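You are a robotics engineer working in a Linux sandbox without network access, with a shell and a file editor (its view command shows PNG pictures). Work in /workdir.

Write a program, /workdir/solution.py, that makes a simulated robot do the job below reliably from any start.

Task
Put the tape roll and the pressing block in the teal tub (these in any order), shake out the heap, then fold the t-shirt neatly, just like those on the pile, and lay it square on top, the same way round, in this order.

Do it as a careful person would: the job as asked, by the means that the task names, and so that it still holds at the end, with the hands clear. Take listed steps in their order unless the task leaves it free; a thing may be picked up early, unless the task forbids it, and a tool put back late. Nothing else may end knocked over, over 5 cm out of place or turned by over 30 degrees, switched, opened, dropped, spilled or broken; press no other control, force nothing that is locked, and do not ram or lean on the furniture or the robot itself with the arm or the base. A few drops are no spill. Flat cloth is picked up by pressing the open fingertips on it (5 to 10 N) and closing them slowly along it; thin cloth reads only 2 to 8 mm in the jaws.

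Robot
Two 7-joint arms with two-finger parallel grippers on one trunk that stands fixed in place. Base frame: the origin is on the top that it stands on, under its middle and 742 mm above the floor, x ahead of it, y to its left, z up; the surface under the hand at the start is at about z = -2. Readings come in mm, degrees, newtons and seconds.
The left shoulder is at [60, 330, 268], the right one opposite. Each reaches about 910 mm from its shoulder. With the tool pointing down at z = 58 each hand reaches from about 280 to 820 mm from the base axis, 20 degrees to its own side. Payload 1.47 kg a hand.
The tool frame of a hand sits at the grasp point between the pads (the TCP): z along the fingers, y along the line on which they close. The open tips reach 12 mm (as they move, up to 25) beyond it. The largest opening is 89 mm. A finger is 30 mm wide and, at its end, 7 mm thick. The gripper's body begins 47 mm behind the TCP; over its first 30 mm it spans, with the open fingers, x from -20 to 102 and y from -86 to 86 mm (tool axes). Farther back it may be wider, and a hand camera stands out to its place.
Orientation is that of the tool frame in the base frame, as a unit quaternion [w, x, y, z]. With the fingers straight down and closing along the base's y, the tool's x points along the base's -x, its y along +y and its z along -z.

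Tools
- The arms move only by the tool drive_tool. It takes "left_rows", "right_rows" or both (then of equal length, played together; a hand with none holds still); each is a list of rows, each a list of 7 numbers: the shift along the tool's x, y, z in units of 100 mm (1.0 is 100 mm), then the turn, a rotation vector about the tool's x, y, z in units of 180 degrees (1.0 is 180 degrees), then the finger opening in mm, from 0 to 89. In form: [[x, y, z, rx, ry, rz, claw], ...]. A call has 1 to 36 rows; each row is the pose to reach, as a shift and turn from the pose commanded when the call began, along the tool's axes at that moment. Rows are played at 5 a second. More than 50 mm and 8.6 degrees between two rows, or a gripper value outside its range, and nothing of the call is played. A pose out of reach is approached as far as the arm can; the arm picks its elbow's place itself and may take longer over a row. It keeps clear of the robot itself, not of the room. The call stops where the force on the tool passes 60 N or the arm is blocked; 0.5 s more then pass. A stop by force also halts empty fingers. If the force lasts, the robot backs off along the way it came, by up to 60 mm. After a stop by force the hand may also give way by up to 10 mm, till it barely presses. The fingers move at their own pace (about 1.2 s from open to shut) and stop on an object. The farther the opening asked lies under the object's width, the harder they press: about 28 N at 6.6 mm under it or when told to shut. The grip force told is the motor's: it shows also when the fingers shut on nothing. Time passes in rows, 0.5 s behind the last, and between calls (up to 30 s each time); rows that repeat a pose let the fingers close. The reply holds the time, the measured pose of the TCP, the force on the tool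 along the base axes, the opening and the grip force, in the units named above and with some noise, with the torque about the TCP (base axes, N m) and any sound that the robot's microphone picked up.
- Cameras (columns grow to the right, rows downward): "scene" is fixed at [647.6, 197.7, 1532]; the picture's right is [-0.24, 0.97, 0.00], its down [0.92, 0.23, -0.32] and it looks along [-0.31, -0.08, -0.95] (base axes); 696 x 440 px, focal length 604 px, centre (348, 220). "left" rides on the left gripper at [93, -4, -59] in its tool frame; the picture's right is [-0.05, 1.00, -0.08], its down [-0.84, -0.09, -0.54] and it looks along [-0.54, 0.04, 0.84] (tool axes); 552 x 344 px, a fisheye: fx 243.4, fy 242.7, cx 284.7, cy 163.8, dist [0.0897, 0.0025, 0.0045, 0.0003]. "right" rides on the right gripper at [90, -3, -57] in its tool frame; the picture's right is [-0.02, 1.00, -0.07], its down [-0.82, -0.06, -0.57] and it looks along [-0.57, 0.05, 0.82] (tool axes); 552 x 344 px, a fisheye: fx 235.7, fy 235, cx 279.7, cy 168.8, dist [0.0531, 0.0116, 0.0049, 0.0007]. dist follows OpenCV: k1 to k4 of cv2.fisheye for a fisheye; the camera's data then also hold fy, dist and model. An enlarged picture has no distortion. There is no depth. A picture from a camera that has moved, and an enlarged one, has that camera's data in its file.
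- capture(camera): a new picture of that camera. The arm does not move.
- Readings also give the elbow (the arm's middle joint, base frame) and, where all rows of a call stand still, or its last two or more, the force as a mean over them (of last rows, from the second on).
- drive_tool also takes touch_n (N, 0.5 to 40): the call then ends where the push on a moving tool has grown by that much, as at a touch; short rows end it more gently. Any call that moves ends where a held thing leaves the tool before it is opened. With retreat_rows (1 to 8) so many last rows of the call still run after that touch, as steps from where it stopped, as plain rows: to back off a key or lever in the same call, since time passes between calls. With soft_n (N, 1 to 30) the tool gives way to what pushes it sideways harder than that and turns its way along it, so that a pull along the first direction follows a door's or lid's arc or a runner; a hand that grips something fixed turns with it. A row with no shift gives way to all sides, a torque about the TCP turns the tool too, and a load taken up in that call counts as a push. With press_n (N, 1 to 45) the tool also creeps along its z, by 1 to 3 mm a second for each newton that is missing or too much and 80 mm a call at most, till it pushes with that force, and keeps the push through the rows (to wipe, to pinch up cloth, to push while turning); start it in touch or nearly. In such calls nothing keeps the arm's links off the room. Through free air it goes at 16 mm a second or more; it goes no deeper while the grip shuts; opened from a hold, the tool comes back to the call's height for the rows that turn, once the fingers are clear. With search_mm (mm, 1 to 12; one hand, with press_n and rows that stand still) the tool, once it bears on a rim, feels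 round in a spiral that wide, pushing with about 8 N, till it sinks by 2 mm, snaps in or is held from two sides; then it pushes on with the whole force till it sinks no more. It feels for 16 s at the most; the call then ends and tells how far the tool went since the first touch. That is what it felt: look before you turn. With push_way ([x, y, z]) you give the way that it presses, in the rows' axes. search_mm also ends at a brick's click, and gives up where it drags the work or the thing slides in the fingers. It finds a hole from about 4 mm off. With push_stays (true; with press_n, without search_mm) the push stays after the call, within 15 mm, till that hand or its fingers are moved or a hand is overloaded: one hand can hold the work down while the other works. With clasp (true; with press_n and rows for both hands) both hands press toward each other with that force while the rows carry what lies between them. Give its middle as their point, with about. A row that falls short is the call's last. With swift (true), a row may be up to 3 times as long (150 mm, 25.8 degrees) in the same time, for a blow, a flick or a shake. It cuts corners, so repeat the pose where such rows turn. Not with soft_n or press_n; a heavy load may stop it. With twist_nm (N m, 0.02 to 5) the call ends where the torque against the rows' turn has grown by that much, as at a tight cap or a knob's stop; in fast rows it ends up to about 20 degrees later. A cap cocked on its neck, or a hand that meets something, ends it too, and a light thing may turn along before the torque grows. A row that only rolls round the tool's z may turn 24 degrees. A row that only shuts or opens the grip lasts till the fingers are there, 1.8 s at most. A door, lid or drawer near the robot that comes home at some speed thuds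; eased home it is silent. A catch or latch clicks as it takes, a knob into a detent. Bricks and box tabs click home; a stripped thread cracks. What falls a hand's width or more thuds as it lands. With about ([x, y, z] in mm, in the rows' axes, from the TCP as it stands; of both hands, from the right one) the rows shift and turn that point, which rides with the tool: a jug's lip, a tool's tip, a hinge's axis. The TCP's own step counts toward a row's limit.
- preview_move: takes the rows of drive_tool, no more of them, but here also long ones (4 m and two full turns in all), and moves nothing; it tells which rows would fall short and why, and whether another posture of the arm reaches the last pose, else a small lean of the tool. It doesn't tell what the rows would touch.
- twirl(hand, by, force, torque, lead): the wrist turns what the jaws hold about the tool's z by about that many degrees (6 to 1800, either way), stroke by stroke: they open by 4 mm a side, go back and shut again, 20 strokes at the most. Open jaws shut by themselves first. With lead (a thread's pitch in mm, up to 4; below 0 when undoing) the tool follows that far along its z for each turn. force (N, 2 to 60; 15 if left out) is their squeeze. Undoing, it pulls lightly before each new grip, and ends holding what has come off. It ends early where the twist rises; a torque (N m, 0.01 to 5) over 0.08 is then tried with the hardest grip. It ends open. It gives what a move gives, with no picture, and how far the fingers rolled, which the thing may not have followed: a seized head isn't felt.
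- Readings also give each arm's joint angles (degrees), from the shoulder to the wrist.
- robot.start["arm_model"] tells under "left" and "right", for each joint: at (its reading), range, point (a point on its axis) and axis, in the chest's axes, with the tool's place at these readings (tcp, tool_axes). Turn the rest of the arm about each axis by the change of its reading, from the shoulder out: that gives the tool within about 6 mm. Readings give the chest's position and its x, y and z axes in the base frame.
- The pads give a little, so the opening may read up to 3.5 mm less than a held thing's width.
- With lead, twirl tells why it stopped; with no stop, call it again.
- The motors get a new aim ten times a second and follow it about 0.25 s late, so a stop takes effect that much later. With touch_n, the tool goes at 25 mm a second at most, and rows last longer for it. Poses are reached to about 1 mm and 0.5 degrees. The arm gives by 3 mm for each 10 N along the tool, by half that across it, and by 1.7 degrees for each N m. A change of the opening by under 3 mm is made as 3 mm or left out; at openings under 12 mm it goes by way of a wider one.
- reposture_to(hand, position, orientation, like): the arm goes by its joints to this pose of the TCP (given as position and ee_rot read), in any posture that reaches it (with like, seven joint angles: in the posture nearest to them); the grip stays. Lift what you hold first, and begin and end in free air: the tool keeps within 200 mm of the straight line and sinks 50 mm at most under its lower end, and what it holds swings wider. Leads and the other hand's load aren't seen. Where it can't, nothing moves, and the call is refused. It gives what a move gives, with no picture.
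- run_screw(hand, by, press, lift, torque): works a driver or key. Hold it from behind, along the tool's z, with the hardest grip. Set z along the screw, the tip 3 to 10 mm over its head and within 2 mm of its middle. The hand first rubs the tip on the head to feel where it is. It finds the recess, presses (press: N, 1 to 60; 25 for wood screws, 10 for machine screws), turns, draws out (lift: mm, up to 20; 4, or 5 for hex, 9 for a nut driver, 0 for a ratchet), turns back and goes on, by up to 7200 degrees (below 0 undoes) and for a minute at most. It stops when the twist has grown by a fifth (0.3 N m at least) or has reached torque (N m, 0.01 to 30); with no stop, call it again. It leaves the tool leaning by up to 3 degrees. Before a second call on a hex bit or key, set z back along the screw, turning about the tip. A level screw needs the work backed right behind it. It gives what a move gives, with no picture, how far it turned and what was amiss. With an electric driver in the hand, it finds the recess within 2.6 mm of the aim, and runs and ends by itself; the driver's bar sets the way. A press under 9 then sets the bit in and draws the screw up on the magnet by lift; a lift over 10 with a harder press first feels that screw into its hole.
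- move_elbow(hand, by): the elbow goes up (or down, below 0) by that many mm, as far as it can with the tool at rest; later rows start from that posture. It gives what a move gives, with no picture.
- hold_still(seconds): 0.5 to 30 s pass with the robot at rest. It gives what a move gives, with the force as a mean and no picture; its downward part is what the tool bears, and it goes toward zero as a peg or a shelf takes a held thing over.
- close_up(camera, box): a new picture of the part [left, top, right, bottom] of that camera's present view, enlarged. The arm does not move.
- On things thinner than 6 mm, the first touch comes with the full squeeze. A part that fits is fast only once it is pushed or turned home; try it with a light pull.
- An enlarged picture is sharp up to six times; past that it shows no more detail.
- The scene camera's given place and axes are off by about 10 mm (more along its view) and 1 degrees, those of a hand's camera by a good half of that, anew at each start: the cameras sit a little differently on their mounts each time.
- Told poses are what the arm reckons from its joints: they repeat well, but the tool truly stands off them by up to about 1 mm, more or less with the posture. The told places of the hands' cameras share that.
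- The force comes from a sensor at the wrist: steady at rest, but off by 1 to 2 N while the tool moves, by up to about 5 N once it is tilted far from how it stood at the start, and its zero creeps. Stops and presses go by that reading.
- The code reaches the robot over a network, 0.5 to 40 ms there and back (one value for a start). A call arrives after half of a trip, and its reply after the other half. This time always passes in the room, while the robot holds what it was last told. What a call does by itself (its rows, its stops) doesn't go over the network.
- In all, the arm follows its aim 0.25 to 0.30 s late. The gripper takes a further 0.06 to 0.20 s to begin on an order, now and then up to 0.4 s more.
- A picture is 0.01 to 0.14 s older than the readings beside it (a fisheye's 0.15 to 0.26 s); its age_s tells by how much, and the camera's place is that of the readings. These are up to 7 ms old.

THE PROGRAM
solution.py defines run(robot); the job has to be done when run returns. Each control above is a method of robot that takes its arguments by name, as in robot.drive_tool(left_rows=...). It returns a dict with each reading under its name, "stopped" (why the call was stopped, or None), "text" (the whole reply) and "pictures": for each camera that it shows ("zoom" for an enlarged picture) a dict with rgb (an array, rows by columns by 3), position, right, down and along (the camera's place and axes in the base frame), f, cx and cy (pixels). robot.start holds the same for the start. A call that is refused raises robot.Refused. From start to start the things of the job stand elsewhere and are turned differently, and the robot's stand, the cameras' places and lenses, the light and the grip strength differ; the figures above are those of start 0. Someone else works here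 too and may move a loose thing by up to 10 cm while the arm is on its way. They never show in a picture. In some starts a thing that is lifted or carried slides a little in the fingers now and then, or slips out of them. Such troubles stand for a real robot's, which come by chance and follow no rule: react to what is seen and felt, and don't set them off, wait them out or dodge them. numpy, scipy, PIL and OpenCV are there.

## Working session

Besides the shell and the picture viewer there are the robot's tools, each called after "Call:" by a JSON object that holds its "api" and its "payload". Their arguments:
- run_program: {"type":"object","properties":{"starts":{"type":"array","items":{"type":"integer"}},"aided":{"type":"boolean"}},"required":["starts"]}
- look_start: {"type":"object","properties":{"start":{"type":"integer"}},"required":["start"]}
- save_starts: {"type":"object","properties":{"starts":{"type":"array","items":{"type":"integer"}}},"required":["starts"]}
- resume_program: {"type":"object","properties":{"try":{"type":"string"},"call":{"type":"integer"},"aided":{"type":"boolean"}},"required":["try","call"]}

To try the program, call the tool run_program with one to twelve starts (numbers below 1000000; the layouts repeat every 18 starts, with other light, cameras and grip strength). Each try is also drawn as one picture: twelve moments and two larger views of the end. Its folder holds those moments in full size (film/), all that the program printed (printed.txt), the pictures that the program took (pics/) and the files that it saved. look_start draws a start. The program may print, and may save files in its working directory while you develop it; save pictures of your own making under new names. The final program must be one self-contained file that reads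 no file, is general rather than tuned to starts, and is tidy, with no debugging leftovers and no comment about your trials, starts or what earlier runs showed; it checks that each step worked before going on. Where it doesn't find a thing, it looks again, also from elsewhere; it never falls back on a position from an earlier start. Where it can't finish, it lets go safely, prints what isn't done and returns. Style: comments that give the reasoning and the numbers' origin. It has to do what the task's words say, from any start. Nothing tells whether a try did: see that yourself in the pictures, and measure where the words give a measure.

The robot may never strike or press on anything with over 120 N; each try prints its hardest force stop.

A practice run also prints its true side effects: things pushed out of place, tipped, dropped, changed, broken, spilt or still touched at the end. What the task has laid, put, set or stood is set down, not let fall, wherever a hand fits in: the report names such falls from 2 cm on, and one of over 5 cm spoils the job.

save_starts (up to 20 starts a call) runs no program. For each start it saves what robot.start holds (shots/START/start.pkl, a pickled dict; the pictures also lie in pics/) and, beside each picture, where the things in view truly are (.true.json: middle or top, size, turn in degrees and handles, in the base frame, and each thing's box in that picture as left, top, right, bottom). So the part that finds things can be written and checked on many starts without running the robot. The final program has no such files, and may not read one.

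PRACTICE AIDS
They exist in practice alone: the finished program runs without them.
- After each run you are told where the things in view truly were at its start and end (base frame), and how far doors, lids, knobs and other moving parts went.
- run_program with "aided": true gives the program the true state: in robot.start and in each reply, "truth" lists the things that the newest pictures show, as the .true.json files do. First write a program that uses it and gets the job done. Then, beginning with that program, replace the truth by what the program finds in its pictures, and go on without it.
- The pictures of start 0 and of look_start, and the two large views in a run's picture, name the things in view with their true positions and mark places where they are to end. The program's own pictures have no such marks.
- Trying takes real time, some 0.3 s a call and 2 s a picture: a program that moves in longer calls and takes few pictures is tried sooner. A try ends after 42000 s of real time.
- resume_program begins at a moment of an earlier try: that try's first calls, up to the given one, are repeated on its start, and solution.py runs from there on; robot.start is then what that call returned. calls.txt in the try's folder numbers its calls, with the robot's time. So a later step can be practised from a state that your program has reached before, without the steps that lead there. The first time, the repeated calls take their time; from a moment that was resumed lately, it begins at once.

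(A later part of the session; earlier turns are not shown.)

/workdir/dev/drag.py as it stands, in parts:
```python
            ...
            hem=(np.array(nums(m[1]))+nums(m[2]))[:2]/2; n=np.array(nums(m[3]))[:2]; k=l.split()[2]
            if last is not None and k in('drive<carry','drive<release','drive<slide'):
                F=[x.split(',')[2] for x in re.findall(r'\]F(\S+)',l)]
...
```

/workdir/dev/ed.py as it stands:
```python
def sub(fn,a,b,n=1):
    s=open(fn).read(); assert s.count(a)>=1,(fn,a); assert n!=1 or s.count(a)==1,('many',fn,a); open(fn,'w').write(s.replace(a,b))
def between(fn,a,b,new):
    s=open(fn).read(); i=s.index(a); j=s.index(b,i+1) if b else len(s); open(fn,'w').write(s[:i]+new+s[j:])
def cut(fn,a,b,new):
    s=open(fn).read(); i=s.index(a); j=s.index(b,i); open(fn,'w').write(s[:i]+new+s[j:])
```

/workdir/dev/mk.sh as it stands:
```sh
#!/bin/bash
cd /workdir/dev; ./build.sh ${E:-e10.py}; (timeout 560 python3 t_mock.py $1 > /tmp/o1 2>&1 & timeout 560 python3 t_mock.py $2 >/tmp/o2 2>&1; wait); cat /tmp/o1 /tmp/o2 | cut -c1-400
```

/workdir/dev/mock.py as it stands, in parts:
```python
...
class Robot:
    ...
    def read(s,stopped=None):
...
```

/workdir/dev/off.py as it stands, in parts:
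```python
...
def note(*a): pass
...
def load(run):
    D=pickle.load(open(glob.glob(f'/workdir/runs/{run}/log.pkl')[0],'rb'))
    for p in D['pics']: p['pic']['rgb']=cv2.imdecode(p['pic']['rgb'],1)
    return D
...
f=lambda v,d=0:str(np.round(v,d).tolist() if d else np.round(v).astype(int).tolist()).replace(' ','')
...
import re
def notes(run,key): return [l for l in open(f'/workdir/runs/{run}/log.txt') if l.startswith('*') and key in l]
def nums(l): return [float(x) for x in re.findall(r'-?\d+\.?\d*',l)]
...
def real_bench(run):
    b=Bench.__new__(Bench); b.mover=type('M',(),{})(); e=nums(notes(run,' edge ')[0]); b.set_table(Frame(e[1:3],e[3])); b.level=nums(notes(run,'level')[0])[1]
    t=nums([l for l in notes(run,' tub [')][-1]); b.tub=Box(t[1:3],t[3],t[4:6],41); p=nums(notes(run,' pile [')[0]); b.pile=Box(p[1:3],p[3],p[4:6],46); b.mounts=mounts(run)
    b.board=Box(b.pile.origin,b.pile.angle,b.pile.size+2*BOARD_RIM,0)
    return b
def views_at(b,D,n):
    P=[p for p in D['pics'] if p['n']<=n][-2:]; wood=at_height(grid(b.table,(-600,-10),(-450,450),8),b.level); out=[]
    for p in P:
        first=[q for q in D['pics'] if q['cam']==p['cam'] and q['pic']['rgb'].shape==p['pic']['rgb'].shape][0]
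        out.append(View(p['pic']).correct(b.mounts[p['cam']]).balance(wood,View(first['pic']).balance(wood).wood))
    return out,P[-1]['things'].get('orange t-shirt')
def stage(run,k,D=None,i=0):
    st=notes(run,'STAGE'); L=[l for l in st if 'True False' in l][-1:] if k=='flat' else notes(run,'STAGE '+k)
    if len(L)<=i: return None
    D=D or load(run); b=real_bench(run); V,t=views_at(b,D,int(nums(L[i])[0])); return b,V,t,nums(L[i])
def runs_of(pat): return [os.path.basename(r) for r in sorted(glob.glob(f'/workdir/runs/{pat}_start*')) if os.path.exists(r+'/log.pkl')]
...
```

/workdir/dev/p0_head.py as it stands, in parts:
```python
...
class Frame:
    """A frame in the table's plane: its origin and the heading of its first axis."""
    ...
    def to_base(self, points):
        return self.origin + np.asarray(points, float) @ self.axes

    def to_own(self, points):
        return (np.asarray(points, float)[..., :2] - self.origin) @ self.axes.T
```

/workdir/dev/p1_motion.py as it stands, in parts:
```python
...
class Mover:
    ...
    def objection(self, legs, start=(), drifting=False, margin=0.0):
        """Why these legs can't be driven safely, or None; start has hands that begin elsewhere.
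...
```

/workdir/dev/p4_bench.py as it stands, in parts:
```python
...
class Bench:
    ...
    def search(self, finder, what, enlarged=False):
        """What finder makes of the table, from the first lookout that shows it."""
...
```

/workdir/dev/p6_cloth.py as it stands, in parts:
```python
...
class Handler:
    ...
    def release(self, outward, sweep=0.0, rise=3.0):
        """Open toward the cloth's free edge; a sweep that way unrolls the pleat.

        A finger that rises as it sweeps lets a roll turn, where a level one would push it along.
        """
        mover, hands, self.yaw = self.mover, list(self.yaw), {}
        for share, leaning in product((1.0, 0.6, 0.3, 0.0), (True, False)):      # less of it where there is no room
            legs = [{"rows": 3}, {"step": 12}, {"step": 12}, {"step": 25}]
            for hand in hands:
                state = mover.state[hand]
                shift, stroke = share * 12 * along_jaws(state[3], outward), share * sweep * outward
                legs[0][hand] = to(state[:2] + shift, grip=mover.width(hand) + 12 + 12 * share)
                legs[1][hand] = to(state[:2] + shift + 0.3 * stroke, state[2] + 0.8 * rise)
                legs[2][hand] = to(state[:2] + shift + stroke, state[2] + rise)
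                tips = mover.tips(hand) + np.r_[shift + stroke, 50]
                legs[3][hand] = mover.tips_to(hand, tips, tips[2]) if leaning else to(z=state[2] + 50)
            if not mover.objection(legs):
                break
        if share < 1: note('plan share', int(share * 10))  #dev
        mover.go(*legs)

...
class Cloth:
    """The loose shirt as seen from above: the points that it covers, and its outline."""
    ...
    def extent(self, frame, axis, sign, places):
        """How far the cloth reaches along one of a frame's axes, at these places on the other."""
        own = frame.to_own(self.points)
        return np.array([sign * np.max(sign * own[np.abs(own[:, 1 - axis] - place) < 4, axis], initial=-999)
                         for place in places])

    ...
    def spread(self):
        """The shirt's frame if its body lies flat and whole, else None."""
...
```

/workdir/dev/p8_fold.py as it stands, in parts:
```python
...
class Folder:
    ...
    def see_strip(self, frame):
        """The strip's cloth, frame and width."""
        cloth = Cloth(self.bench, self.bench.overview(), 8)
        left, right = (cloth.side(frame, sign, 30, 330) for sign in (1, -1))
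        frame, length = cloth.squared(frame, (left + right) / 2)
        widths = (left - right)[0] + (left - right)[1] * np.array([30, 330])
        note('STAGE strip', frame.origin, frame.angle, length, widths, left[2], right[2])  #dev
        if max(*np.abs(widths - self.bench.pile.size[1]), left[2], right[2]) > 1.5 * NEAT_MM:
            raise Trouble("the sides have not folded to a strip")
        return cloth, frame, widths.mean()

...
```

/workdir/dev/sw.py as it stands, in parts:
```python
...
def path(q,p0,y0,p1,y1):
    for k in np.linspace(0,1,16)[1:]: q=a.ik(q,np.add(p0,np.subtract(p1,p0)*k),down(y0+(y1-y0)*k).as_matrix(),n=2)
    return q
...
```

View /tmp/a.png

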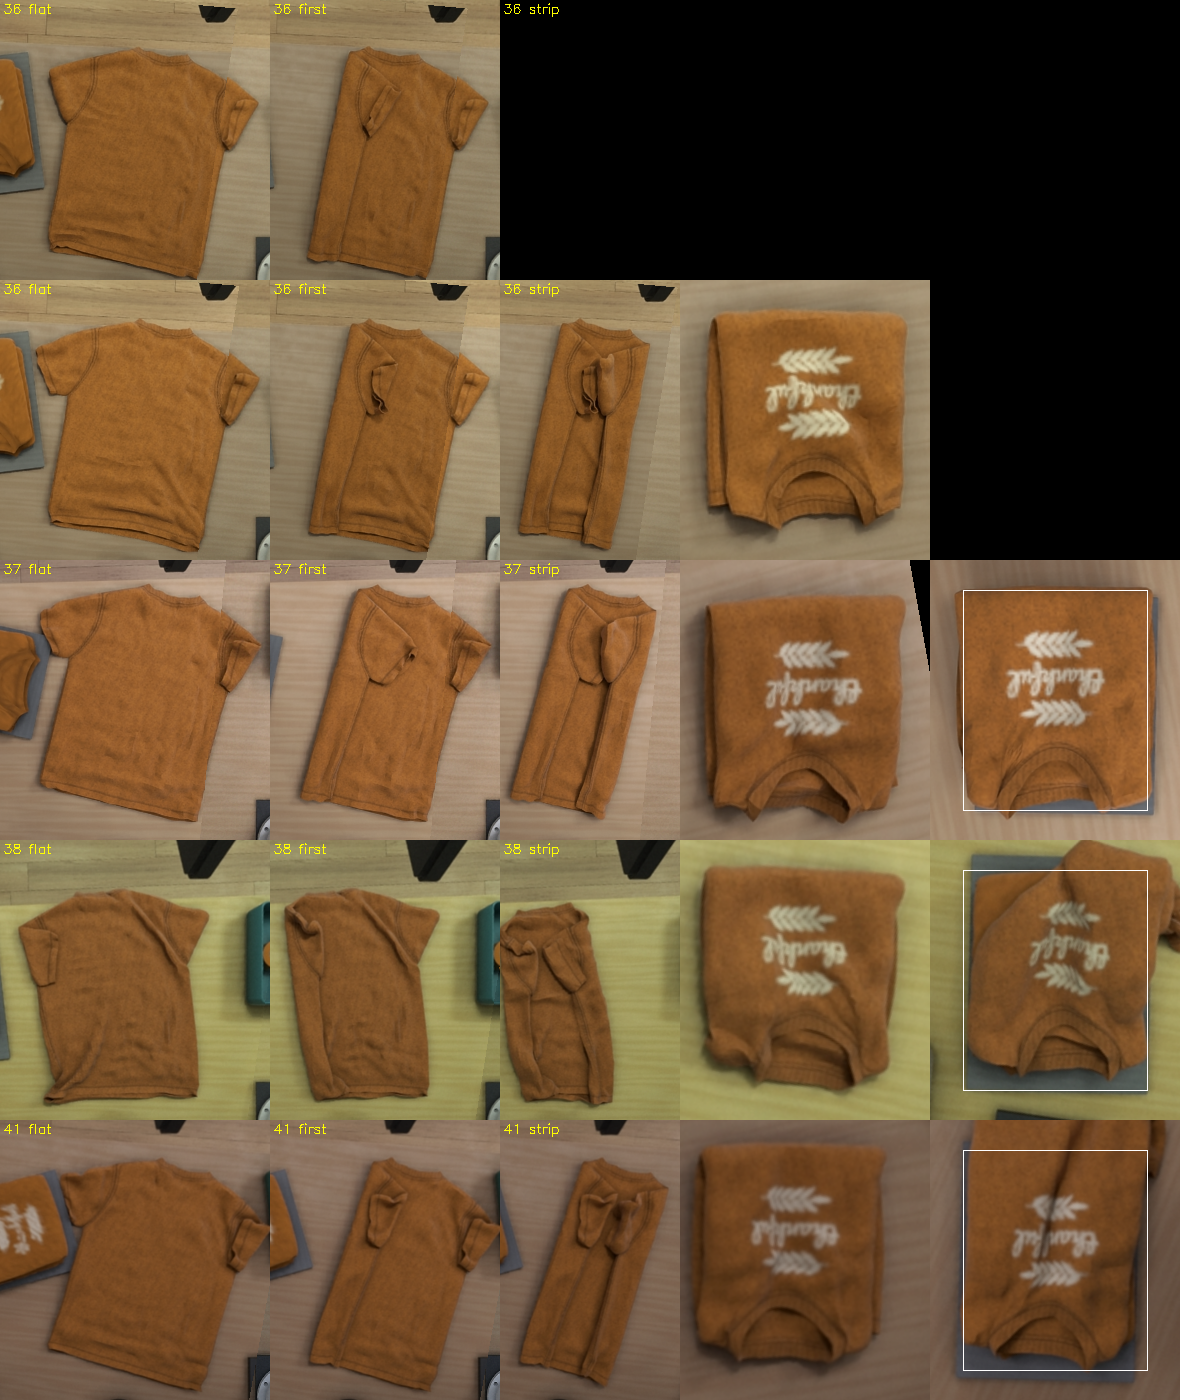

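View /tmp/b.png

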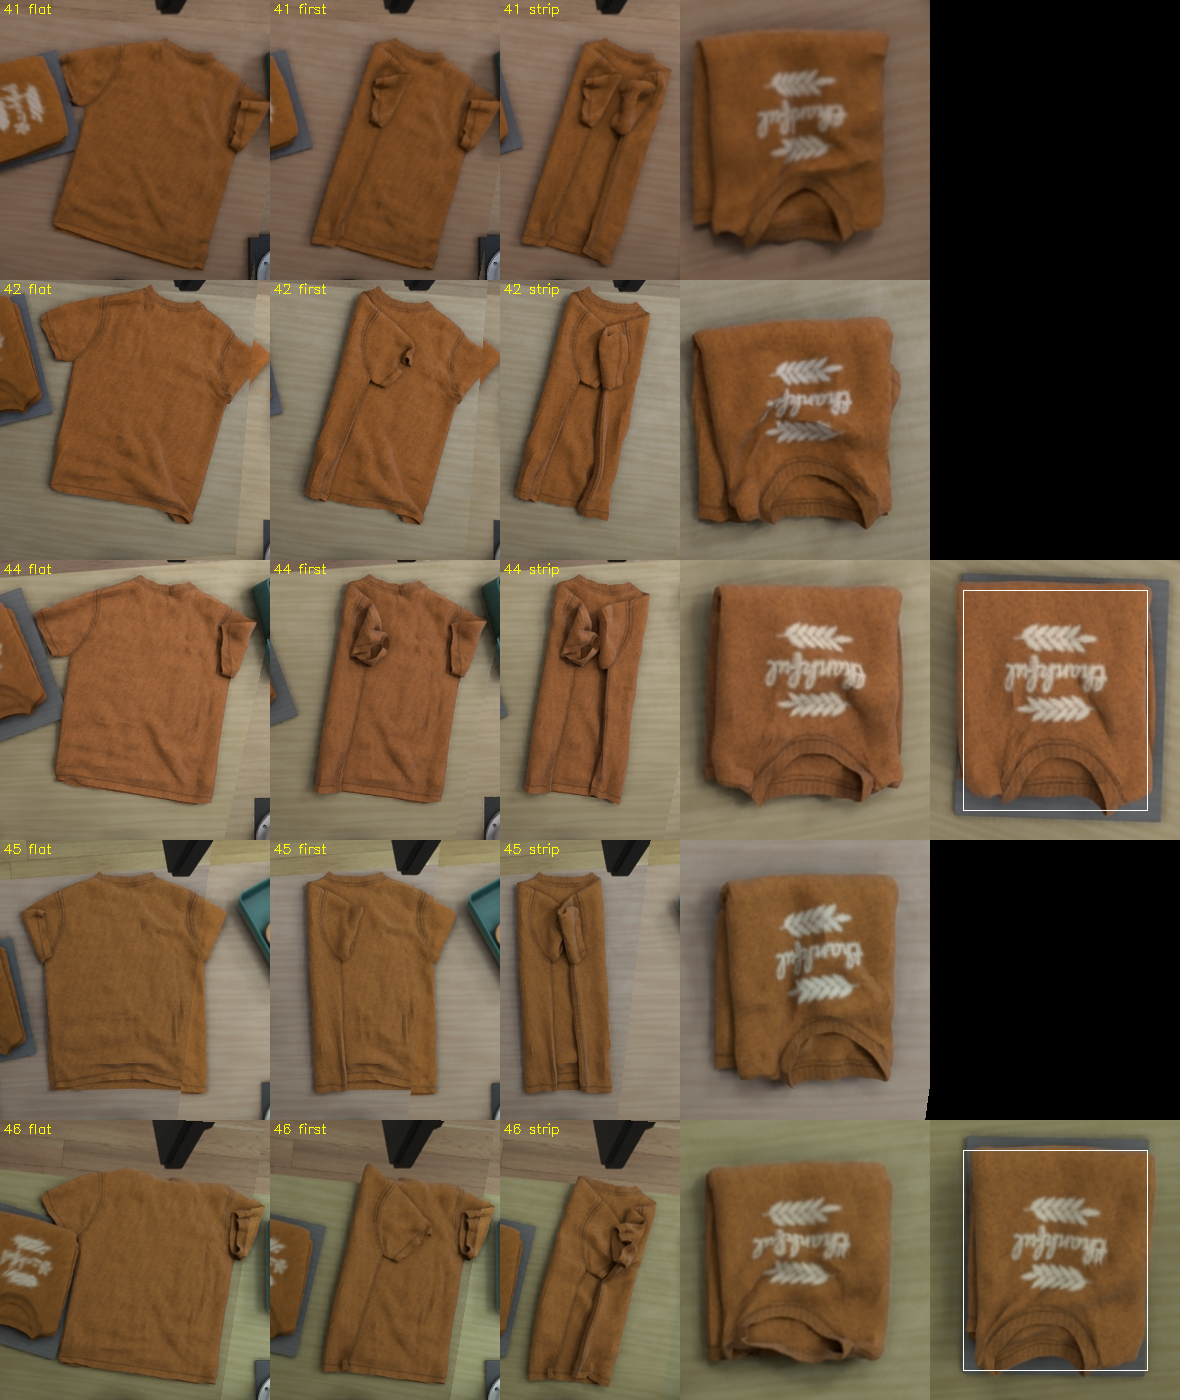

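```bash
cd /workdir/dev && cat > /tmp/q.py <<'E'
import sys; sys.path.insert(0,'/workdir/dev')
from off import *
for run in runs_of('017'):
    D=load(run)
    for i in range(3):
        s=stage(run,'strip',D,i)
        if not s: break
        b,V,t,n=s
        F=Frame(n[1:3],n[3])
        if i==0 and run.endswith('36'): print(t)
        oc=np.array(t['own_corners']); 
        # per-view strip
        out=[]
        for v in V:
            try:
                c=Cloth(b,[v],8); out.append(f(np.r_[c.extent(F,1,1,[30,200,380]),c.extent(F,1,-1,[30,200,380]),c.extent(F,0,-1,[0]),c.extent(F,0,1,[0])]))
            except Exception as e: out.append(str(e))
        print(run[-2:],i,'hem',f(F.to_own(oc[:2])),'sh',f(F.to_own(oc[2:])),'neck',f(F.to_own(t['neck'])),*out)
E
python3 /tmp/q.py; grep -h calib /workdir/runs/017_*/log.txt | cut -c1-200
```

```text
{'name': 'orange t-shirt', 'centre': [329.0, -41.0, 6.0], 'corners': [[535.0, 8.0, 9.0], [119.0, 94.0, 2.0], [85.0, -91.0, 0.0], [499.0, -165.0, 2.0]], 'top_z': 41.0, 'own_corners': [[98.0, -34.0, 12.0], [118.0, 36.0, 11.0], [445.0, -41.0, 18.0], [459.0, -66.0, 23.0]], 'lies_open': 0.54, 'neck': [526.0, -78.0, 0.0]}
36 0 hem [[2,-37],[9,35]] sh [[344,21],[363,-1]] neck [431,0] [93,95,89,-96,-96,-95,0,431] [97,97,93,-94,-93,-94,0,433]
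37 0 hem [[10,-44],[7,45]] sh [[329,-29],[357,1]] neck [425,4] [96,95,93,-94,-95,-93,-1,424] [96,93,93,-93,-95,-91,0,424]
38 0 hem [[-9,-51],[27,22]] sh [[350,63],[349,-23]] neck [416,-13] [90,96,89,-85,-94,-91,0,413] [88,94,90,-90,-94,-91,-2,411]
38 1 hem [[-11,-50],[30,24]] sh [[315,61],[317,-23]] neck [383,-13] [92,99,51,-89,-97,-68,0,384] [91,99,51,-91,-97,-70,0,384]
41 0 hem [[10,-37],[-1,40]] sh [[352,62],[358,-2]] neck [426,2] [94,92,90,-94,-92,-93,0,425] [94,92,91,-94,-94,-92,1,425]
41 1 hem [[11,-38],[10,45]] sh [[345,61],[363,-13]] neck [428,1] [94,95,92,-92,-94,-92,1,426] [94,93,93,-96,-94,-93,1,427]
42 0 hem [[-3,-46],[4,64]] sh [[322,-21],[358,-26]] neck [421,0] [93,90,89,-96,-95,-84,1,420] [98,93,89,-94,-93,-85,0,420]
44 0 hem [[9,-44],[3,48]] sh [[300,20],[364,-27]] neck [425,-4] [96,96,94,-99,-94,-95,0,424] [99,95,93,-97,-96,-96,0,424]
45 0 hem [[-3,-28],[6,27]] sh [[363,-8],[363,-21]] neck [428,-16] [88,87,84,-84,-87,-86,1,427] [86,87,82,-84,-87,-88,1,429]
46 0 hem [[14,-13],[7,26]] sh [[312,-56],[355,-29]] neck [415,18] [83,87,198,-83,-90,-88,-4,401] [83,88,92,-79,-88,-88,0,401]
46 1 hem [[16,-16],[6,23]] sh [[285,-56],[324,-28]] neck [410,10] [81,92,281,-90,-88,-90,-2,410] [81,93,83,-86,-88,-90,0,420]
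48 0 hem [[3,-45],[5,34]] sh [[348,-5],[337,34]] neck [429,0] [94,91,84,-93,-90,-87,2,425] [94,91,84,-95,-90,-89,2,425]
49 0 hem [[3,-37],[2,48]] sh [[345,-22],[331,29]] neck [427,2] [97,94,98,-96,-93,-93,-3,423] [97,92,95,-95,-93,-93,0,425]
49 1 hem [[1,-40],[4,36]] sh [[349,-25],[350,8]] neck [428,5] [94,93,93,-94,-92,-95,-1,425] [93,91,92,-96,-96,-97,0,427]
50 0 hem [[-5,-47],[15,38]] sh [[364,46],[309,-19]] neck [421,-8] [93,95,80,-100,-93,-90,-2,406] [95,97,82,-100,-93,-90,0,406]
50 1 hem [[-5,-48],[15,37]] sh [[344,52],[301,-19]] neck [413,-10] [94,97,82,-98,-94,-90,-3,406] [94,99,84,-100,-96,-92,0,406]
* #18 calib 1173 698 0.9 [1.5, -0.3, -0.9, 0.1, 0.5, 0.7, -0.3, -0.6, -0.7, -0.5, 0.2, 0.3]
* #18 calib 1280 881 0.6 [-1.8, 1.7, 1.9, 0.1, -0.4, -0.0, -0.1, 0.2, 0.6, -0.7, -0.0, 0.5]
* #18 calib 1300 752 1.1 [-1.5, -0.3, 1.8, 0.6, -0.1, 0.9, 0.2, 0.5, 0.1, 0.8, 0.5, 0.4]
* #18 calib 1015 564 1.1 [-1.1, 0.5, 2.5, -0.0, -0.4, 0.2, -0.2, 0.7, 1.4, -0.7, -0.5, 0.6]
* #18 calib 1297 820 0.8 [-2.6, -0.7, -0.6, 0.5, -0.2, -0.3, 0.4, 0.5, -0.8, -1.3, 0.1, 0.6]
* #18 calib 1093 707 0.8 [-1.0, 1.0, 0.2, -0.8, 0.4, 0.5, 1.5, -0.8, 1.3, -0.1, -0.8, -0.1]
* #18 calib 1207 810 0.7 [-0.4, 0.2, -0.5, -0.4, -1.1, 0.2, 0.0, -0.2, -0.9, -0.5, 0.8, 0.4]
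* #18 calib 695 467 0.6 [0.9, 0.7, 0.1, -0.6, -0.3, 0.2, 0.7, 0.5, 1.6, 0.4, -0.3, -1.2]
* #18 calib 1377 880 0.7 [-0.7, -0.3, -0.9, -0.0, -0.1, -0.0, -1.1, 0.2, 1.5, -0.7, -0.1, -0.2]
* #18 calib 1108 566 1.4 [-1.3, -0.9, -0.3, 0.9, 0.4, 0.5, -0.7, 0.8, 1.0, -0.8, 0.7, 1.0]
* #18 calib 974 594 0.8 [-0.7, -0.1, -0.9, -0.0, 1.5, 0.2, 0.8, 1.1, 0.5, -0.3, 0.9, -0.8]
* #18 calib 1175 759 0.7 [-0.2, -0.1, -2.2, -0.3, 0.4, -1.0, 0.8, 0.7, 1.1, -1.1, 0.5, -0.4]
```

```bash
cd /workdir/dev && cat > cross.py <<'E'
from off import *
for run in runs_of(sys.argv[1]):
    L=open(f'/workdir/runs/{run}/log.txt').read().split('\n')
    I=[i for i,l in enumerate(L) if l.startswith('*') and ' ends ' in l]
    for i0 in I:
        n=nums([l for l in L[:i0] if 'STAGE strip' in l][-1]); F=Frame(n[1:3],n[3]); out=[f'a{n[3]:.0f}']
        for l in L[i0+1:]:
            if l.startswith('*'):
                if 'STAGE' in l: 
                    if 'packet' in l: q=nums(l); out.append(f'=> a{q[3]:.0f} w{q[5]:.0f} collar{q[8]:.0f}')
                    break
                if ' plan ' in l: out.append(re.sub(r"'\w+': ",'',l.split('plan ')[1])[:30])
                continue
            m=re.search(r'l\[(\S+)\]F\S+ w(\S+) r\[(\S+)\]F\S+ w(\S+).* T (\S+) (\S+) \S+ \S+ n(\S+) o\S+ h(\d+)',l)
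            if not m: continue
            k=l.split()[2]
            if k in('drive<carry','drive<release','drive<pinch'):
                if k=='drive<pinch' and float(m[2])>20: continue
                out.append(f"{k[6]}: L{f(F.to_own(nums(m[1])))} R{f(F.to_own(nums(m[3])))} "+(f"w{m[2]},{m[4]} " if k[6]=='p' else '')+f"n{f(F.to_own(nums(m[7])))} h{f(F.to_own((np.array(nums(m[5]))+nums(m[6]))/2))}")
        print(run[-2:],' '.join(out))
E
python3 cross.py 017; python3 cross.py 014
```

```text
36 a-11 2 {259, -281}  p: L[391,75] R[386,-74] w5.2,4.3 n[410,0] h[7,-1] c: L[158,78] R[163,-78] n[176,-2] h[136,4] r: L[116,78] R[120,-79] n[122,-13] h[134,4] => a-12 w199 collar-15
37 a-15 2 {255, -285}  p: L[383,77] R[384,-75] w5.1,5.1 n[402,6] h[9,1] c: L[121,77] R[120,-78] n[137,4] h[104,-1] r: L[78,78] R[78,-79] n[81,8] h[103,-1] => a-16 w195 collar1
38 a10 2 {280, -260}  p: L[326,74] R[335,-74] w4.4,6.4 n[348,-14] h[10,-13] c: L[163,77] R[152,-76] n[165,-15] h[156,-13] r: L[120,77] R[111,-76] n[106,-12] h[156,-12] => a10 w201 collar-12
41 a-18 2 {252, -288}  p: L[384,74] R[383,-74] w4.8,4.8 n[399,3] h[5,2] c: L[148,76] R[149,-77] n[161,1] h[127,-4] r: L[106,77] R[107,-77] n[99,4] h[126,-5] => a-17 w193 collar5
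41 a-18 2 {252, -288}  p: L[381,76] R[380,-76] w8.0,5.5 n[401,0] h[10,3] c: L[150,78] R[152,-78] n[170,1] h[133,13] r: L[108,78] R[110,-79] n[103,4] h[133,13] => a-20 w195 collar-10
42 a-14 2 {256, -284}  p: L[385,72] R[381,-72] w4.5,5.2 n[400,-3] h[3,9] c: L[91,75] R[94,-76] n[102,-5] h[57,19] r: L[49,75] R[52,-76] n[56,-8] h[56,20] => a-17 w211 collar-15
44 a-8 2 {262, -278}  p: L[380,78] R[382,-76] w5.3,5.7 n[400,-2] h[6,2] c: L[114,78] R[111,-80] n[127,-4] h[86,0] r: L[71,79] R[69,-79] n[66,-4] h[85,0] => a-8 w197 collar-3
45 a3 2 {273, -267}  p: L[384,68] R[392,-68] w5.0,5.0 n[407,-17] h[4,0] c: L[147,71] R[139,-70] n[156,-16] h[114,9] r: L[104,71] R[97,-70] n[104,-17] h[114,8] => a1 w180 collar-22
46 a-15 2 {255, -285}  p: L[371,69] R[364,-68] w6.0,5.2 n[387,14] h[11,3] c: L[162,70] R[170,-71] n[179,14] h[150,17] r: L[121,71] R[128,-72] n[135,14] h[149,16] => a-14 w185 collar17
48 a-0 2 {270, -270}  p: L[383,71] R[382,-73] w6.5,4.8 n[401,-2] h[4,-6] c: L[115,75] R[117,-75] n[129,-2] h[91,-10] r: L[73,75] R[75,-75] n[87,7] h[91,-11] => a-0 w192 collar5
49 a-1 2 {269, -271}  p: L[382,76] R[375,-77] w5.3,6.8 n[396,3] h[3,5] c: L[113,78] R[121,-78] n[133,4] h[95,7] r: L[71,79] R[79,-78] n[120,6] h[93,7] => a-0 w196 collar20
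49 a0 2 {270, -270}  p: L[383,74] R[377,-73] w4.8,5.3 n[400,6] h[4,-2] c: L[112,76] R[119,-76] n[132,7] h[91,-8] r: L[71,76] R[77,-77] n[121,7] h[91,-7] => a0 w194 collar30
50 a-4 2 {266, -274}  p: L[364,76] R[361,-75] w6.1,5.4 n[383,-9] h[5,-5] c: L[152,78] R[155,-78] n[171,-10] h[139,-4] r: L[109,78] R[113,-78] n[96,-16] h[139,-5] => a-2 w197 collar-14
```

```bash
cd /workdir/runs && for s in 37 38 46 50; do echo == $s; grep -h ' level ' 017_start$s/log.txt | cut -c1-60; grep -h 'slide' 017_start$s/log.txt | cut -c1-190; done; cd /workdir/dev; python3 - <<'E'
import pickle,numpy as np
L=pickle.load(open('layouts.pkl','rb'))
for k in range(18): print(k,np.round(L[k][0]),L[k][1],end=' | ')
E
grep -h ' gap ' /workdir/runs/017*/log.txt | cut -c1-120
```

```text
== 37
* #21 level -2.3 [-0.6, -0.1, 0.7] -2.0
  #216 476.4|4133 drive<slide l[326,30,47]F0,-1,1 w20.3 r[308,-102,46]F-1,0,0 w19.5   T 232,-56,7 252,27,5 296,-60,3 286,-95,5 n222,-1,2 o0.28 h38
  #217 479.6|4250 drive<slide l[347,30,36]F-1,0,2 w20.3 r[373,-102,37]F-2,-1,2 w19.5   T 283,-83,8 276,4,5 345,-66,2 347,-103,3 n258,-35,5 o0.27 h37
  #218 480.7|4282 drive<slide l[347,30,97]F0,0,1 w20.3 r[372,-102,96]F-1,0,-1 w19.5   T 283,-82,7 276,4,5 345,-67,3 346,-104,7 n257,-34,2 o0.28 h36
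== 38
* #21 level -3.9 [-0.7, -0.4, 1.6] -5.0
  #241 509.2|4648 drive<slide l[454,120,45]F0,0,0 w19.6 r[478,-28,45]F0,0,0 w20.4   T 107,-65,17 131,13,1 444,106,1 456,21,7 n520,42,-14 o0.51 h29
  #242 512.4|4731 drive<slide l[402,111,29]F1,0,1 w19.6 r[426,-36,28]F0,0,1 w20.4   T 104,-67,17 131,13,1 403,98,-2 420,16,9 n484,36,-3 o0.48 h28
  #243 513.5|4751 drive<slide l[401,112,94]F0,0,0 w19.6 r[426,-37,95]F0,0,0 w20.4   T 104,-67,17 131,13,1 405,99,1 422,17,8 n485,38,-3 o0.49 h28
== 46
* #21 level -4.6 [-0.2, 0.3, 0.8] -5.0
  #196 408.8|3808 drive<slide l[470,-27,44]F-1,1,0 w19.6 r[438,-163,44]F0,1,0 w19.6   T 122,-30,18 125,10,15 403,-140,9 454,-125,18 n520,-92,-27 o0.48 h38
  #197 411.9|3893 drive<slide l[407,-12,28]F0,0,0 w19.6 r[375,-148,31]F1,1,2 w19.6   T 108,-21,17 109,19,16 355,-126,2 396,-120,23 n494,-97,-3 o0.48 h42
  #198 413.1|3923 drive<slide l[407,-12,94]F0,0,0 w19.6 r[375,-148,94]F0,1,0 w19.6   T 108,-21,17 109,19,16 358,-129,7 403,-112,23 n496,-97,-3 o0.49 h42
== 50
* #21 level -3.6 [-0.1, 0.0, 0.6] -4.0
  #241 519.8|4350 drive<slide l[476,46,46]F0,0,0 w20.4 r[465,-106,46]F0,0,0 w20.1   T 101,-49,10 127,34,12 476,16,15 416,-45,32 n528,-43,-15 o0.54 h45
  #242 523.0|4416 drive<slide l[422,50,29]F0,0,0 w20.4 r[411,-102,29]F0,0,0 w20.1   T 101,-49,10 127,35,12 440,30,12 407,-46,32 n519,-44,-3 o0.53 h44
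  #243 524.2|4440 drive<slide l[422,50,95]F0,0,0 w20.4 r[410,-102,95]F0,0,0 w20.1   T 101,-49,10 127,34,12 457,24,13 408,-44,33 n521,-43,-5 o0.53 h44
0 [528.   0.] -2.0 | 1 [588.   0.] 2.0 | 2 [500.   0.] 3.0 | 3 [600.   0.] -3.0 | 4 [572.   0.] -3.5 | 5 [566.   0.] -4.5 | 6 [618.   0.] -4.0 | 7 [546.   0.] -1.0 | 8 [606.   0.] 4.5 | 9 [560.   0.] 3.5 | 10 [500.   0.] -6.0 | 11 [536.   0.] -5.5 | 12 [588.   0.] 3.0 | 13 [600.   0.] 6.0 | 14 [512.   0.] -2.5 | 15 [582.   0.] 6.5 | 16 [528.   0.] 3.5 | 17 [608.   0.] 0.0 | * #80 gap [532.2, -83.0] [151.8, -318.0] place [110.0, 0.0] -12.0
* #77 gap [593.0, -68.0] [151.9, -288.1] place [150.0, 10.0] -16.0
* #95 gap [505.6, 3.4] [242.0, -235.3] place [110.0, -10.0] 4.0
* #77 gap [573.4, -119.6] [59.9, -299.8] place [120.0, -10.0] -16.0
* #98 gap [600.8, -106.3] [119.2, -332.5] place [160.0, 10.0] -16.0
* #80 gap [614.1, -41.3] [157.3, -240.1] place [150.0, -10.0] -8.0
* #80 gap [564.4, -0.2] [209.4, -209.8] place [120.0, 0.0] 0.0
* #77 gap [489.0, -118.4] [53.9, -292.2] place [110.0, -30.0] -8.0
* #77 gap [599.3, -34.1] [183.5, -251.9] place [150.0, -10.0] 0.0
* #77 gap [601.7, -16.8] [239.7, -273.5] place [150.0, -10.0] 0.0
* #95 gap [499.8, -78.0] [126.0, -282.2] place [110.0, -10.0] -4.0
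```

View /tmp/c.png

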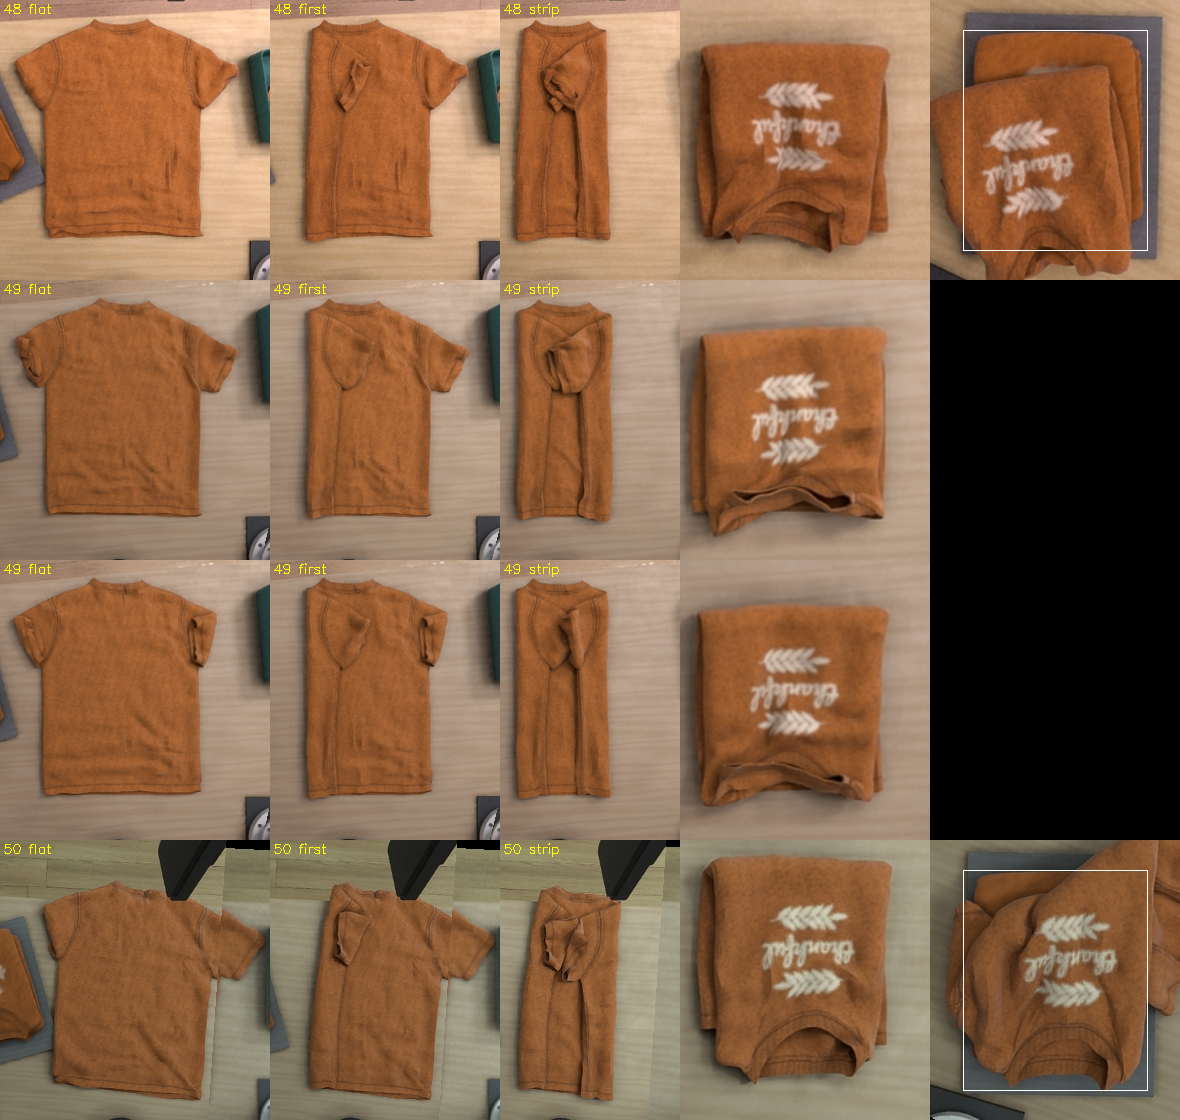

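```bash
cd /workdir/runs && for s in 37 44 46 48 41; do echo == $s; grep -h ' pile \[' 017_start$s/log.txt | head -2 | tail -1| cut -c1-80; awk '/STAGE packet/{p=1} /STAGE stacked/{p=0;exit} p' 017_start$s/log.txt | grep -E 'carry|release|plan|pinch' | tail -9 | cut -c1-170; done; cd /workdir/dev; sed -i "s/    if share < 1: note('plan share', int(share \* 10))  #dev/    if share < 1: note('plan share', int(share * 10))  #dev/" p6_cloth.py; python3 - <<'E'
from ed import *
sub('p6_cloth.py',"""            if not mover.objection(legs):
                break
        if share""","""            if not mover.objection(legs):
                break
            note('plan X', share*10, leaning, mover.objection(legs).replace(' [','(').replace('array',''))  #dev
        if share""")
E
ONLY="stack" ./mk.sh "1 4 7" "12 16 5"
```

```text
== 37
* #212 pile [397.7, 292.5] 79.2 [219.0, 185.0]
* #224 plan 41 {'left': 253, 'right': -267} 
* #224 plan 41 {'left': 253, 'right': -267} 
  #228 514.9|4330 drive<pinch l[271,44,45]F0,0,0 w59.5 r[276,-113,45]F-1,0,-1 w59.5   T 283,-82,7 276,4,5 345,-67,3 347,-104,6 n257,-34,2 o0.28 h36
  #229 518.6|4469 drive<pinch l[301,34,30]F-2,0,9 w6.1 r[307,-110,31]F-4,-1,12 w6.7   T 292,-82,9 279,3,5 347,-68,3 347,-104,6 n278,-42,29 o0.25 h58
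* #229 pinch {'left': 6.1, 'right': 6.7}
  #230 526.0|4745 drive<carry l[345,419,270]F0,-1,0 w5.6 r[482,375,263]F-1,-1,-1 w5.1   T 468,381,239 373,391,239 450,390,174 486,394,191 n420,389,267 o0.12 h296
  #231 529.6|4937 drive<carry l[315,253,81]F0,0,1 w5.6 r[461,225,83]F-1,0,0 w5.1   T 436,214,59 340,227,51 430,284,49 463,272,51 n389,220,86 o0.25 h109
* #231 plan share 3
  #232 531.8|5033 drive<release l[312,243,132]F-1,-1,0 w21.6 r[458,214,132]F-1,0,-1 w21.1   T 433,211,62 339,230,52 430,286,50 463,271,53 n385,196,89 o0.28 h133
== 44
* #219 pile [401.5, 282.1] 22.6 [220.9, 184.7]
* #219 plan 2 {'left': 263, 'right': -277} 
* #219 plan 2 {'left': 263, 'right': -277} 
  #223 463.0|4369 drive<pinch l[242,52,47]F0,0,0 w60.0 r[223,-98,47]F0,0,0 w60.0   T 232,-66,9 239,20,15 341,6,11 282,-57,18 n216,-24,7 o0.28 h37
  #224 466.7|4511 drive<pinch l[272,46,32]F-3,0,9 w7.2 r[253,-100,33]F-3,-1,11 w6.8   T 248,-72,15 258,23,11 342,6,11 284,-55,16 n252,-23,38 o0.25 h56
* #224 pinch {'left': 7.2, 'right': 6.8}
  #225 473.0|4739 drive<carry l[479,397,278]F0,0,0 w4.9 r[529,249,275]F-1,1,-1 w6.1   T 517,272,257 480,370,257 487,365,164 517,302,215 n499,321,283 o0.08 h302
  #226 476.8|4903 drive<carry l[320,329,84]F0,0,1 w4.9 r[379,191,85]F0,0,0 w6.1   T 361,209,63 320,302,62 401,330,58 390,248,62 n343,259,90 o0.26 h109
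  #227 479.2|4985 drive<release l[291,316,134]F0,0,0 w28.9 r[347,177,134]F0,0,0 w30.0   T 352,209,61 315,289,58 405,331,57 394,249,66 n314,240,50 o0.29 h79
== 46
* #224 pile [307.3, 190.4] -12.3 [221.0, 186.2]
* #224 plan 2 {'left': 256, 'right': -284} 
* #224 plan 2 {'left': 256, 'right': -284} 
  #228 496.5|4392 drive<pinch l[259,23,42]F0,0,0 w59.6 r[226,-107,42]F0,1,0 w60.0   T 243,-42,9 247,-7,10 310,-120,17 277,-129,4 n232,-22,28 o0.25 h46
  #229 500.5|4560 drive<pinch l[288,13,28]F-2,1,10 w7.6 r[256,-113,29]F0,0,9 w7.2   T 247,-45,11 273,-7,19 312,-120,15 282,-130,2 n280,-31,36 o0.22 h56
* #229 pinch {'left': 7.6, 'right': 7.2}
  #230 506.1|4774 drive<carry l[427,235,258]F0,-1,0 w6.8 r[399,100,260]F0,2,0 w6.0   T 404,171,235 408,214,243 416,106,181 397,93,187 n421,189,266 o0.08 h284
  #231 510.5|4982 drive<carry l[272,266,80]F0,0,1 w6.8 r[242,136,79]F0,1,1 w6.0   T 242,205,57 253,247,64 293,132,61 275,119,46 n264,221,86 o0.22 h104
  #232 512.9|5074 drive<release l[243,273,129]F0,0,0 w30.8 r[208,142,128]F0,1,0 w30.0   T 242,203,55 239,240,52 294,130,64 276,116,51 n213,228,49 o0.26 h89
== 48
* #242 pile [346.4, 318.0] 25.3 [218.0, 184.0]
* #242 plan 2 {'left': 270, 'right': -270} 
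* #242 plan 2 {'left': 270, 'right': -270} 
  #246 531.6|4793 drive<pinch l[248,64,44]F0,0,0 w59.8 r[248,-80,44]F0,0,0 w59.8   T 238,-54,5 238,28,11 349,75,5 338,-64,5 n234,5,8 o0.26 h37
  #247 535.8|4946 drive<pinch l[279,62,30]F-2,1,12 w6.8 r[279,-78,29]F-1,0,9 w7.1   T 274,-54,9 270,42,18 348,74,5 341,-62,5 n267,6,33 o0.24 h48
* #247 pinch {'left': 6.8, 'right': 7.1}
  #248 541.8|5189 drive<carry l[412,431,256]F0,0,0 w6.1 r[468,290,257]F0,1,0 w6.5   T 460,316,239 413,399,233 414,430,142 472,308,155 n428,373,257 o0.09 h276
  #249 545.3|5375 drive<carry l[272,362,82]F1,0,0 w6.1 r[332,232,81]F1,0,0 w6.5   T 319,251,59 264,337,59 335,396,52 392,268,52 n288,307,82 o0.25 h100
* #249 plan share 3
  #250 548.2|5496 drive<release l[266,358,131]F0,0,-1 w22.1 r[323,226,130]F0,0,0 w22.4   T 289,237,61 258,320,101 319,398,62 379,269,53 n273,298,107 o0.25 h141
== 41
* #210 pile [392.8, 229.8] -72.7 [218.0, 183.0]
* #210 plan 176 {'left': 208, 'right': 28} 10
* #210 plan 26 {'left': 197, 'right': 17} 10
* #210 plan 68 {'left': 243, 'right': -87} 10
  #214 460.6|4319 drive<pinch l[246,28,40]F0,0,0 w60.0 r[201,-125,41]F0,0,0 w60.0   T 227,-87,8 240,-9,5 328,-31,3 296,-118,11 n210,-31,0 o0.29 h29
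  #215 464.4|4461 drive<pinch l[274,18,26]F0,15,10 w4.8 r[229,-127,26]F-4,-13,11 w6.1   T 228,-90,3 248,-3,2 327,-30,3 294,-118,11 n242,-37,27 o0.25 h49
* #215 pinch {'left': 4.8, 'right': 6.1}
  #216 470.5|4692 drive<carry l[498,126,284]F0,0,0 w4.4 r[357,103,274]F0,0,0 w5.1   T 307,104,-4 405,113,16 472,175,165 364,161,147 n439,145,278 o0.18 h299
  #217 475.1|4888 drive<carry l[448,310,78]F0,0,0 w4.4 r[301,265,78]F0,0,0 w5.1   T 307,104,-4 404,116,16 422,247,42 355,207,43 n384,306,77 o0.35 h101
  #218 477.3|4952 drive<release l[439,343,128]F0,0,0 w28.3 r[288,295,127]F-1,0,0 w29.3   T 307,104,-4 404,115,15 423,244,42 356,205,43 n376,327,44 o0.38 h71
1 cpu 39 t 43 cloth 12 [150.  10.] -16.0 0 41{272,-248} 55{-29,-229} 96{-10,-190} swivel38.0 2{254,-286} 41{272,-248} 41{272,-248} X10.0Truetheleftarmcan'treach(313.230.87.327.] X10.0Falsetheleftarmcan'treach(313.230.87.327.] X6.0Truetheleftarmcan'treach(315.227.89.327.] X6.0Falsetheleftarmcan'treach(315.227.89.327.] share3
4 cpu 1 t 32 cloth 12 [130. -10.] -16.0 0 2{254,-286} 2{254,-286} X10.0Truebackwalltoocloseat(([241.,286.,88.,296.]),([298.,167.,88.,-244.])] X10.0Falsebackwalltoocloseat(([241.,286.,88.,296.]),([298.,167.,88.,-244.])] share6
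7 cpu 1 t 32 cloth 11 [120. -20.] -8.0 0 2{262,-278} 2{262,-278} X10.0Truebackwalltoocloseat(([210.,331.,89.,278.]),([224.,198.,89.,-262.])] X10.0Falsebackwalltoocloseat(([210.,331.,89.,278.]),([224.,198.,89.,-262.])] share6
12 cpu 1 t 31 cloth 11 [130. -10.] 0.0 0 2{270,-270} 2{270,-270} X10.0Truebackwalltoocloseat(([237.,337.,89.,295.]),([292.,216.,89.,-245.])] X10.0Falsebackwalltoocloseat(([237.,337.,89.,295.]),([292.,216.,89.,-245.])] share6
16 cpu 1 t 32 cloth 11 [110. -10.] 0.0 0 2{270,-270} 2{270,-270} X10.0Truearmstoocloseat(([184.,394.,88.,273.]),([185.,258.,89.,-267.])] X10.0Falsearmstoocloseat(([184.,394.,88.,273.]),([185.,258.,89.,-267.])] share6
5 cpu 5 t 42 cloth 10 [110. -10.] -16.0 0 119{244,-76}10 119{244,-76}10 119{233,-87}10 215{231,31}10 186{220,30}10 26{208,28}10 26{197,17}10 swivel-46.0 2{254,-286} 26{208,28}10 26{208,28}10 X10.0Truearmstoocloseat(([430.,338.,110.,197.]),([298.,298.,110.,17.])]
```

```bash
cd /workdir/dev && cat > /tmp/q.py <<'E'
import sys; sys.path.insert(0,'/workdir/dev')
from off import *
R=[]
for run in runs_of('013')+runs_of('014')+runs_of('017'):
    D=load(run); b=real_bench(run)
    for l in [l for l in notes(run,'STAGE') if 'True False' in l or 'True True' in l]:
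        V,t=views_at(b,D,int(nums(l)[0])); c=Cloth(b,V); F=c.spread()
        if F is None or 'neck' not in t: continue
        R.append((run,c.points,F.origin,F.angle,F.to_own(t['neck']),b.table.to_own(F.to_base([430,0]))[0],'True False' in l))
pickle.dump(R,open('/tmp/flats.pkl','wb')); print(len(R))
E
python3 /tmp/q.py; cat > /tmp/q2.py <<'E'
import sys; sys.path.insert(0,'/workdir/dev')
from off import *
R=pickle.load(open('/tmp/flats.pkl','rb')); E=[]; ims=[]
for run,P,o,a,n,over,back in R:
    c=Cloth.__new__(Cloth); c.points=P; F=Frame(o,a)
    ys=np.arange(-160,161,2.); e=c.extent(F,0,1,ys)
    def est(lo,hi,slope):
        u=np.arange(lo,hi,2.); sc=[]
        for s in np.arange(-30,31,2.):
            d=np.interp(s+u,ys,e)-np.interp(s-u,ys,e)
            if slope: d=d-u*(d@u)/(u@u)
            sc.append(np.abs(d).mean())
        return -30+2*np.argmin(sc),min(sc)
    E.append([n[1],over,*est(10,110,1),est(10,130,0)[0],est(10,130,1)[0]])
    print(run[2:3]+run[-2:],int(back),f(E[-1]),end='; ')
E=np.array(E)
for m in (E[:,1]<5,E[:,1]>=5): print('\n',m.sum(),'raw',E[m,0].std().round(1),[(E[m,0]-E[m,k]).std().round(1) for k in (2,4,5)])
E
python3 /tmp/q2.py
```

```text
Traceback (most recent call last):
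  File "/tmp/q.py", line 5, in <module>
    D=load(run); b=real_bench(run)
                   ~~~~~~~~~~^^^^^
  File "/workdir/dev/off.py", line 38, in real_bench
    t=nums([l for l in notes(run,' tub [')][-1]); b.tub=Box(t[1:3],t[3],t[4:6],41); p=nums(notes(run,' pile [')[0]); b.pile=Box(p[1:3],p[3],p[4:6],46); b.mounts=mounts(run)
                                                                                           ~~~~~~~~~~~~~~~~~~~~^^^
IndexError: list index out of range
Traceback (most recent call last):
  File "/tmp/q2.py", line 3, in <module>
    R=pickle.load(open('/tmp/flats.pkl','rb')); E=[]; ims=[]
                  ~~~~^^^^^^^^^^^^^^^^^^^^^^^
FileNotFoundError: [Errno 2] No such file or directory: '/tmp/flats.pkl'
```

```bash
cd /workdir/dev && sed -i "s/^    D=load(run); b=real_bench(run)/    if not notes(run,' pile ['): continue\n    D=load(run); b=real_bench(run)/" /tmp/q.py && python3 /tmp/q.py && python3 /tmp/q2.py
```

```text
58
318 0 [3,-13,2,1,4,2]; 318 1 [1,1,0,2,0,-2]; 321 1 [-1,-51,-4,1,-8,-6]; 324 1 [-4,-41,-6,1,-2,-6]; 325 0 [-9,1,-8,1,-6,-8]; 325 1 [-2,-11,-2,1,0,-2]; 326 0 [-3,-41,-2,2,-2,-2]; 326 1 [2,-53,2,1,2,2]; 327 0 [2,-26,4,1,-8,4]; 327 1 [0,-19,0,1,0,0]; 330 0 [2,-29,2,1,4,2]; 330 1 [-2,-29,-2,2,-4,-2]; 331 1 [3,-19,4,1,6,4]; 419 1 [-4,-20,-2,1,0,-2]; 421 1 [-1,-59,-2,1,-6,-2]; 423 1 [1,-35,0,1,0,0]; 425 0 [-4,-5,-2,1,4,-2]; 425 1 [-1,-4,0,1,0,0]; 428 1 [1,45,0,1,-24,-2]; 429 0 [3,-4,2,2,6,2]; 429 1 [-9,-4,-12,2,2,-10]; 430 0 [6,-19,8,1,8,8]; 430 1 [-6,-24,-10,1,-6,-10]; 432 0 [-4,36,-8,2,-18,-18]; 432 1 [-5,28,-22,1,-18,-26]; 433 1 [-2,-19,0,1,2,0]; 434 0 [2,3,4,1,4,4]; 434 1 [-6,-7,-4,1,-2,-4]; 438 0 [3,34,2,3,4,4]; 438 1 [-8,40,-28,1,-22,-30]; 736 0 [3,-6,6,2,8,6]; 736 1 [-4,-17,2,2,-2,2]; 736 0 [0,-12,0,1,0,0]; 736 1 [-1,-5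,0,2,0,0]; 737 1 [-4,-34,-6,1,-8,-6]; 737 0 [2,-31,0,1,2,-2]; 738 0 [0,40,0,2,-4,-10]; 738 1 [-3,32,-20,1,2,-18]; 741 1 [-1,-48,-2,1,-2,-2]; 741 1 [-5,-47,-4,1,-2,-4]; 742 1 [-2,-7,-2,1,2,-2]; 742 1 [-1,-28,2,1,0,2]; 744 1 [-8,-39,-8,1,-8,-8]; 744 1 [10,-39,8,1,10,8]; 745 0 [9,-16,8,1,4,8]; 745 1 [-9,-11,-6,1,0,-6]; 746 1 [19,39,-2,0,-30,26]; 746 1 [23,38,-12,0,-30,10]; 748 0 [1,-25,2,1,2,2]; 748 1 [2,-19,2,1,-2,2]; 749 1 [1,-25,0,1,4,0]; 749 1 [7,-23,4,1,6,4]; 750 0 [-9,38,8,2,-24,-24]; 750 1 [-4,36,30,1,10,30]; 750 0 [-4,28,-22,1,-10,-24]; 750 0 [-3,28,-10,1,-10,-26]; 750 0 [-3,27,-26,2,-10,-26]; 750 0 [-2,27,2,1,6,-28]; 
 43 raw 4.3 [np.float64(1.9), np.float64(3.7), np.float64(2.1)]

 15 raw 8.8 [np.float64(16.8), np.float64(18.1), np.float64(15.1)]
```

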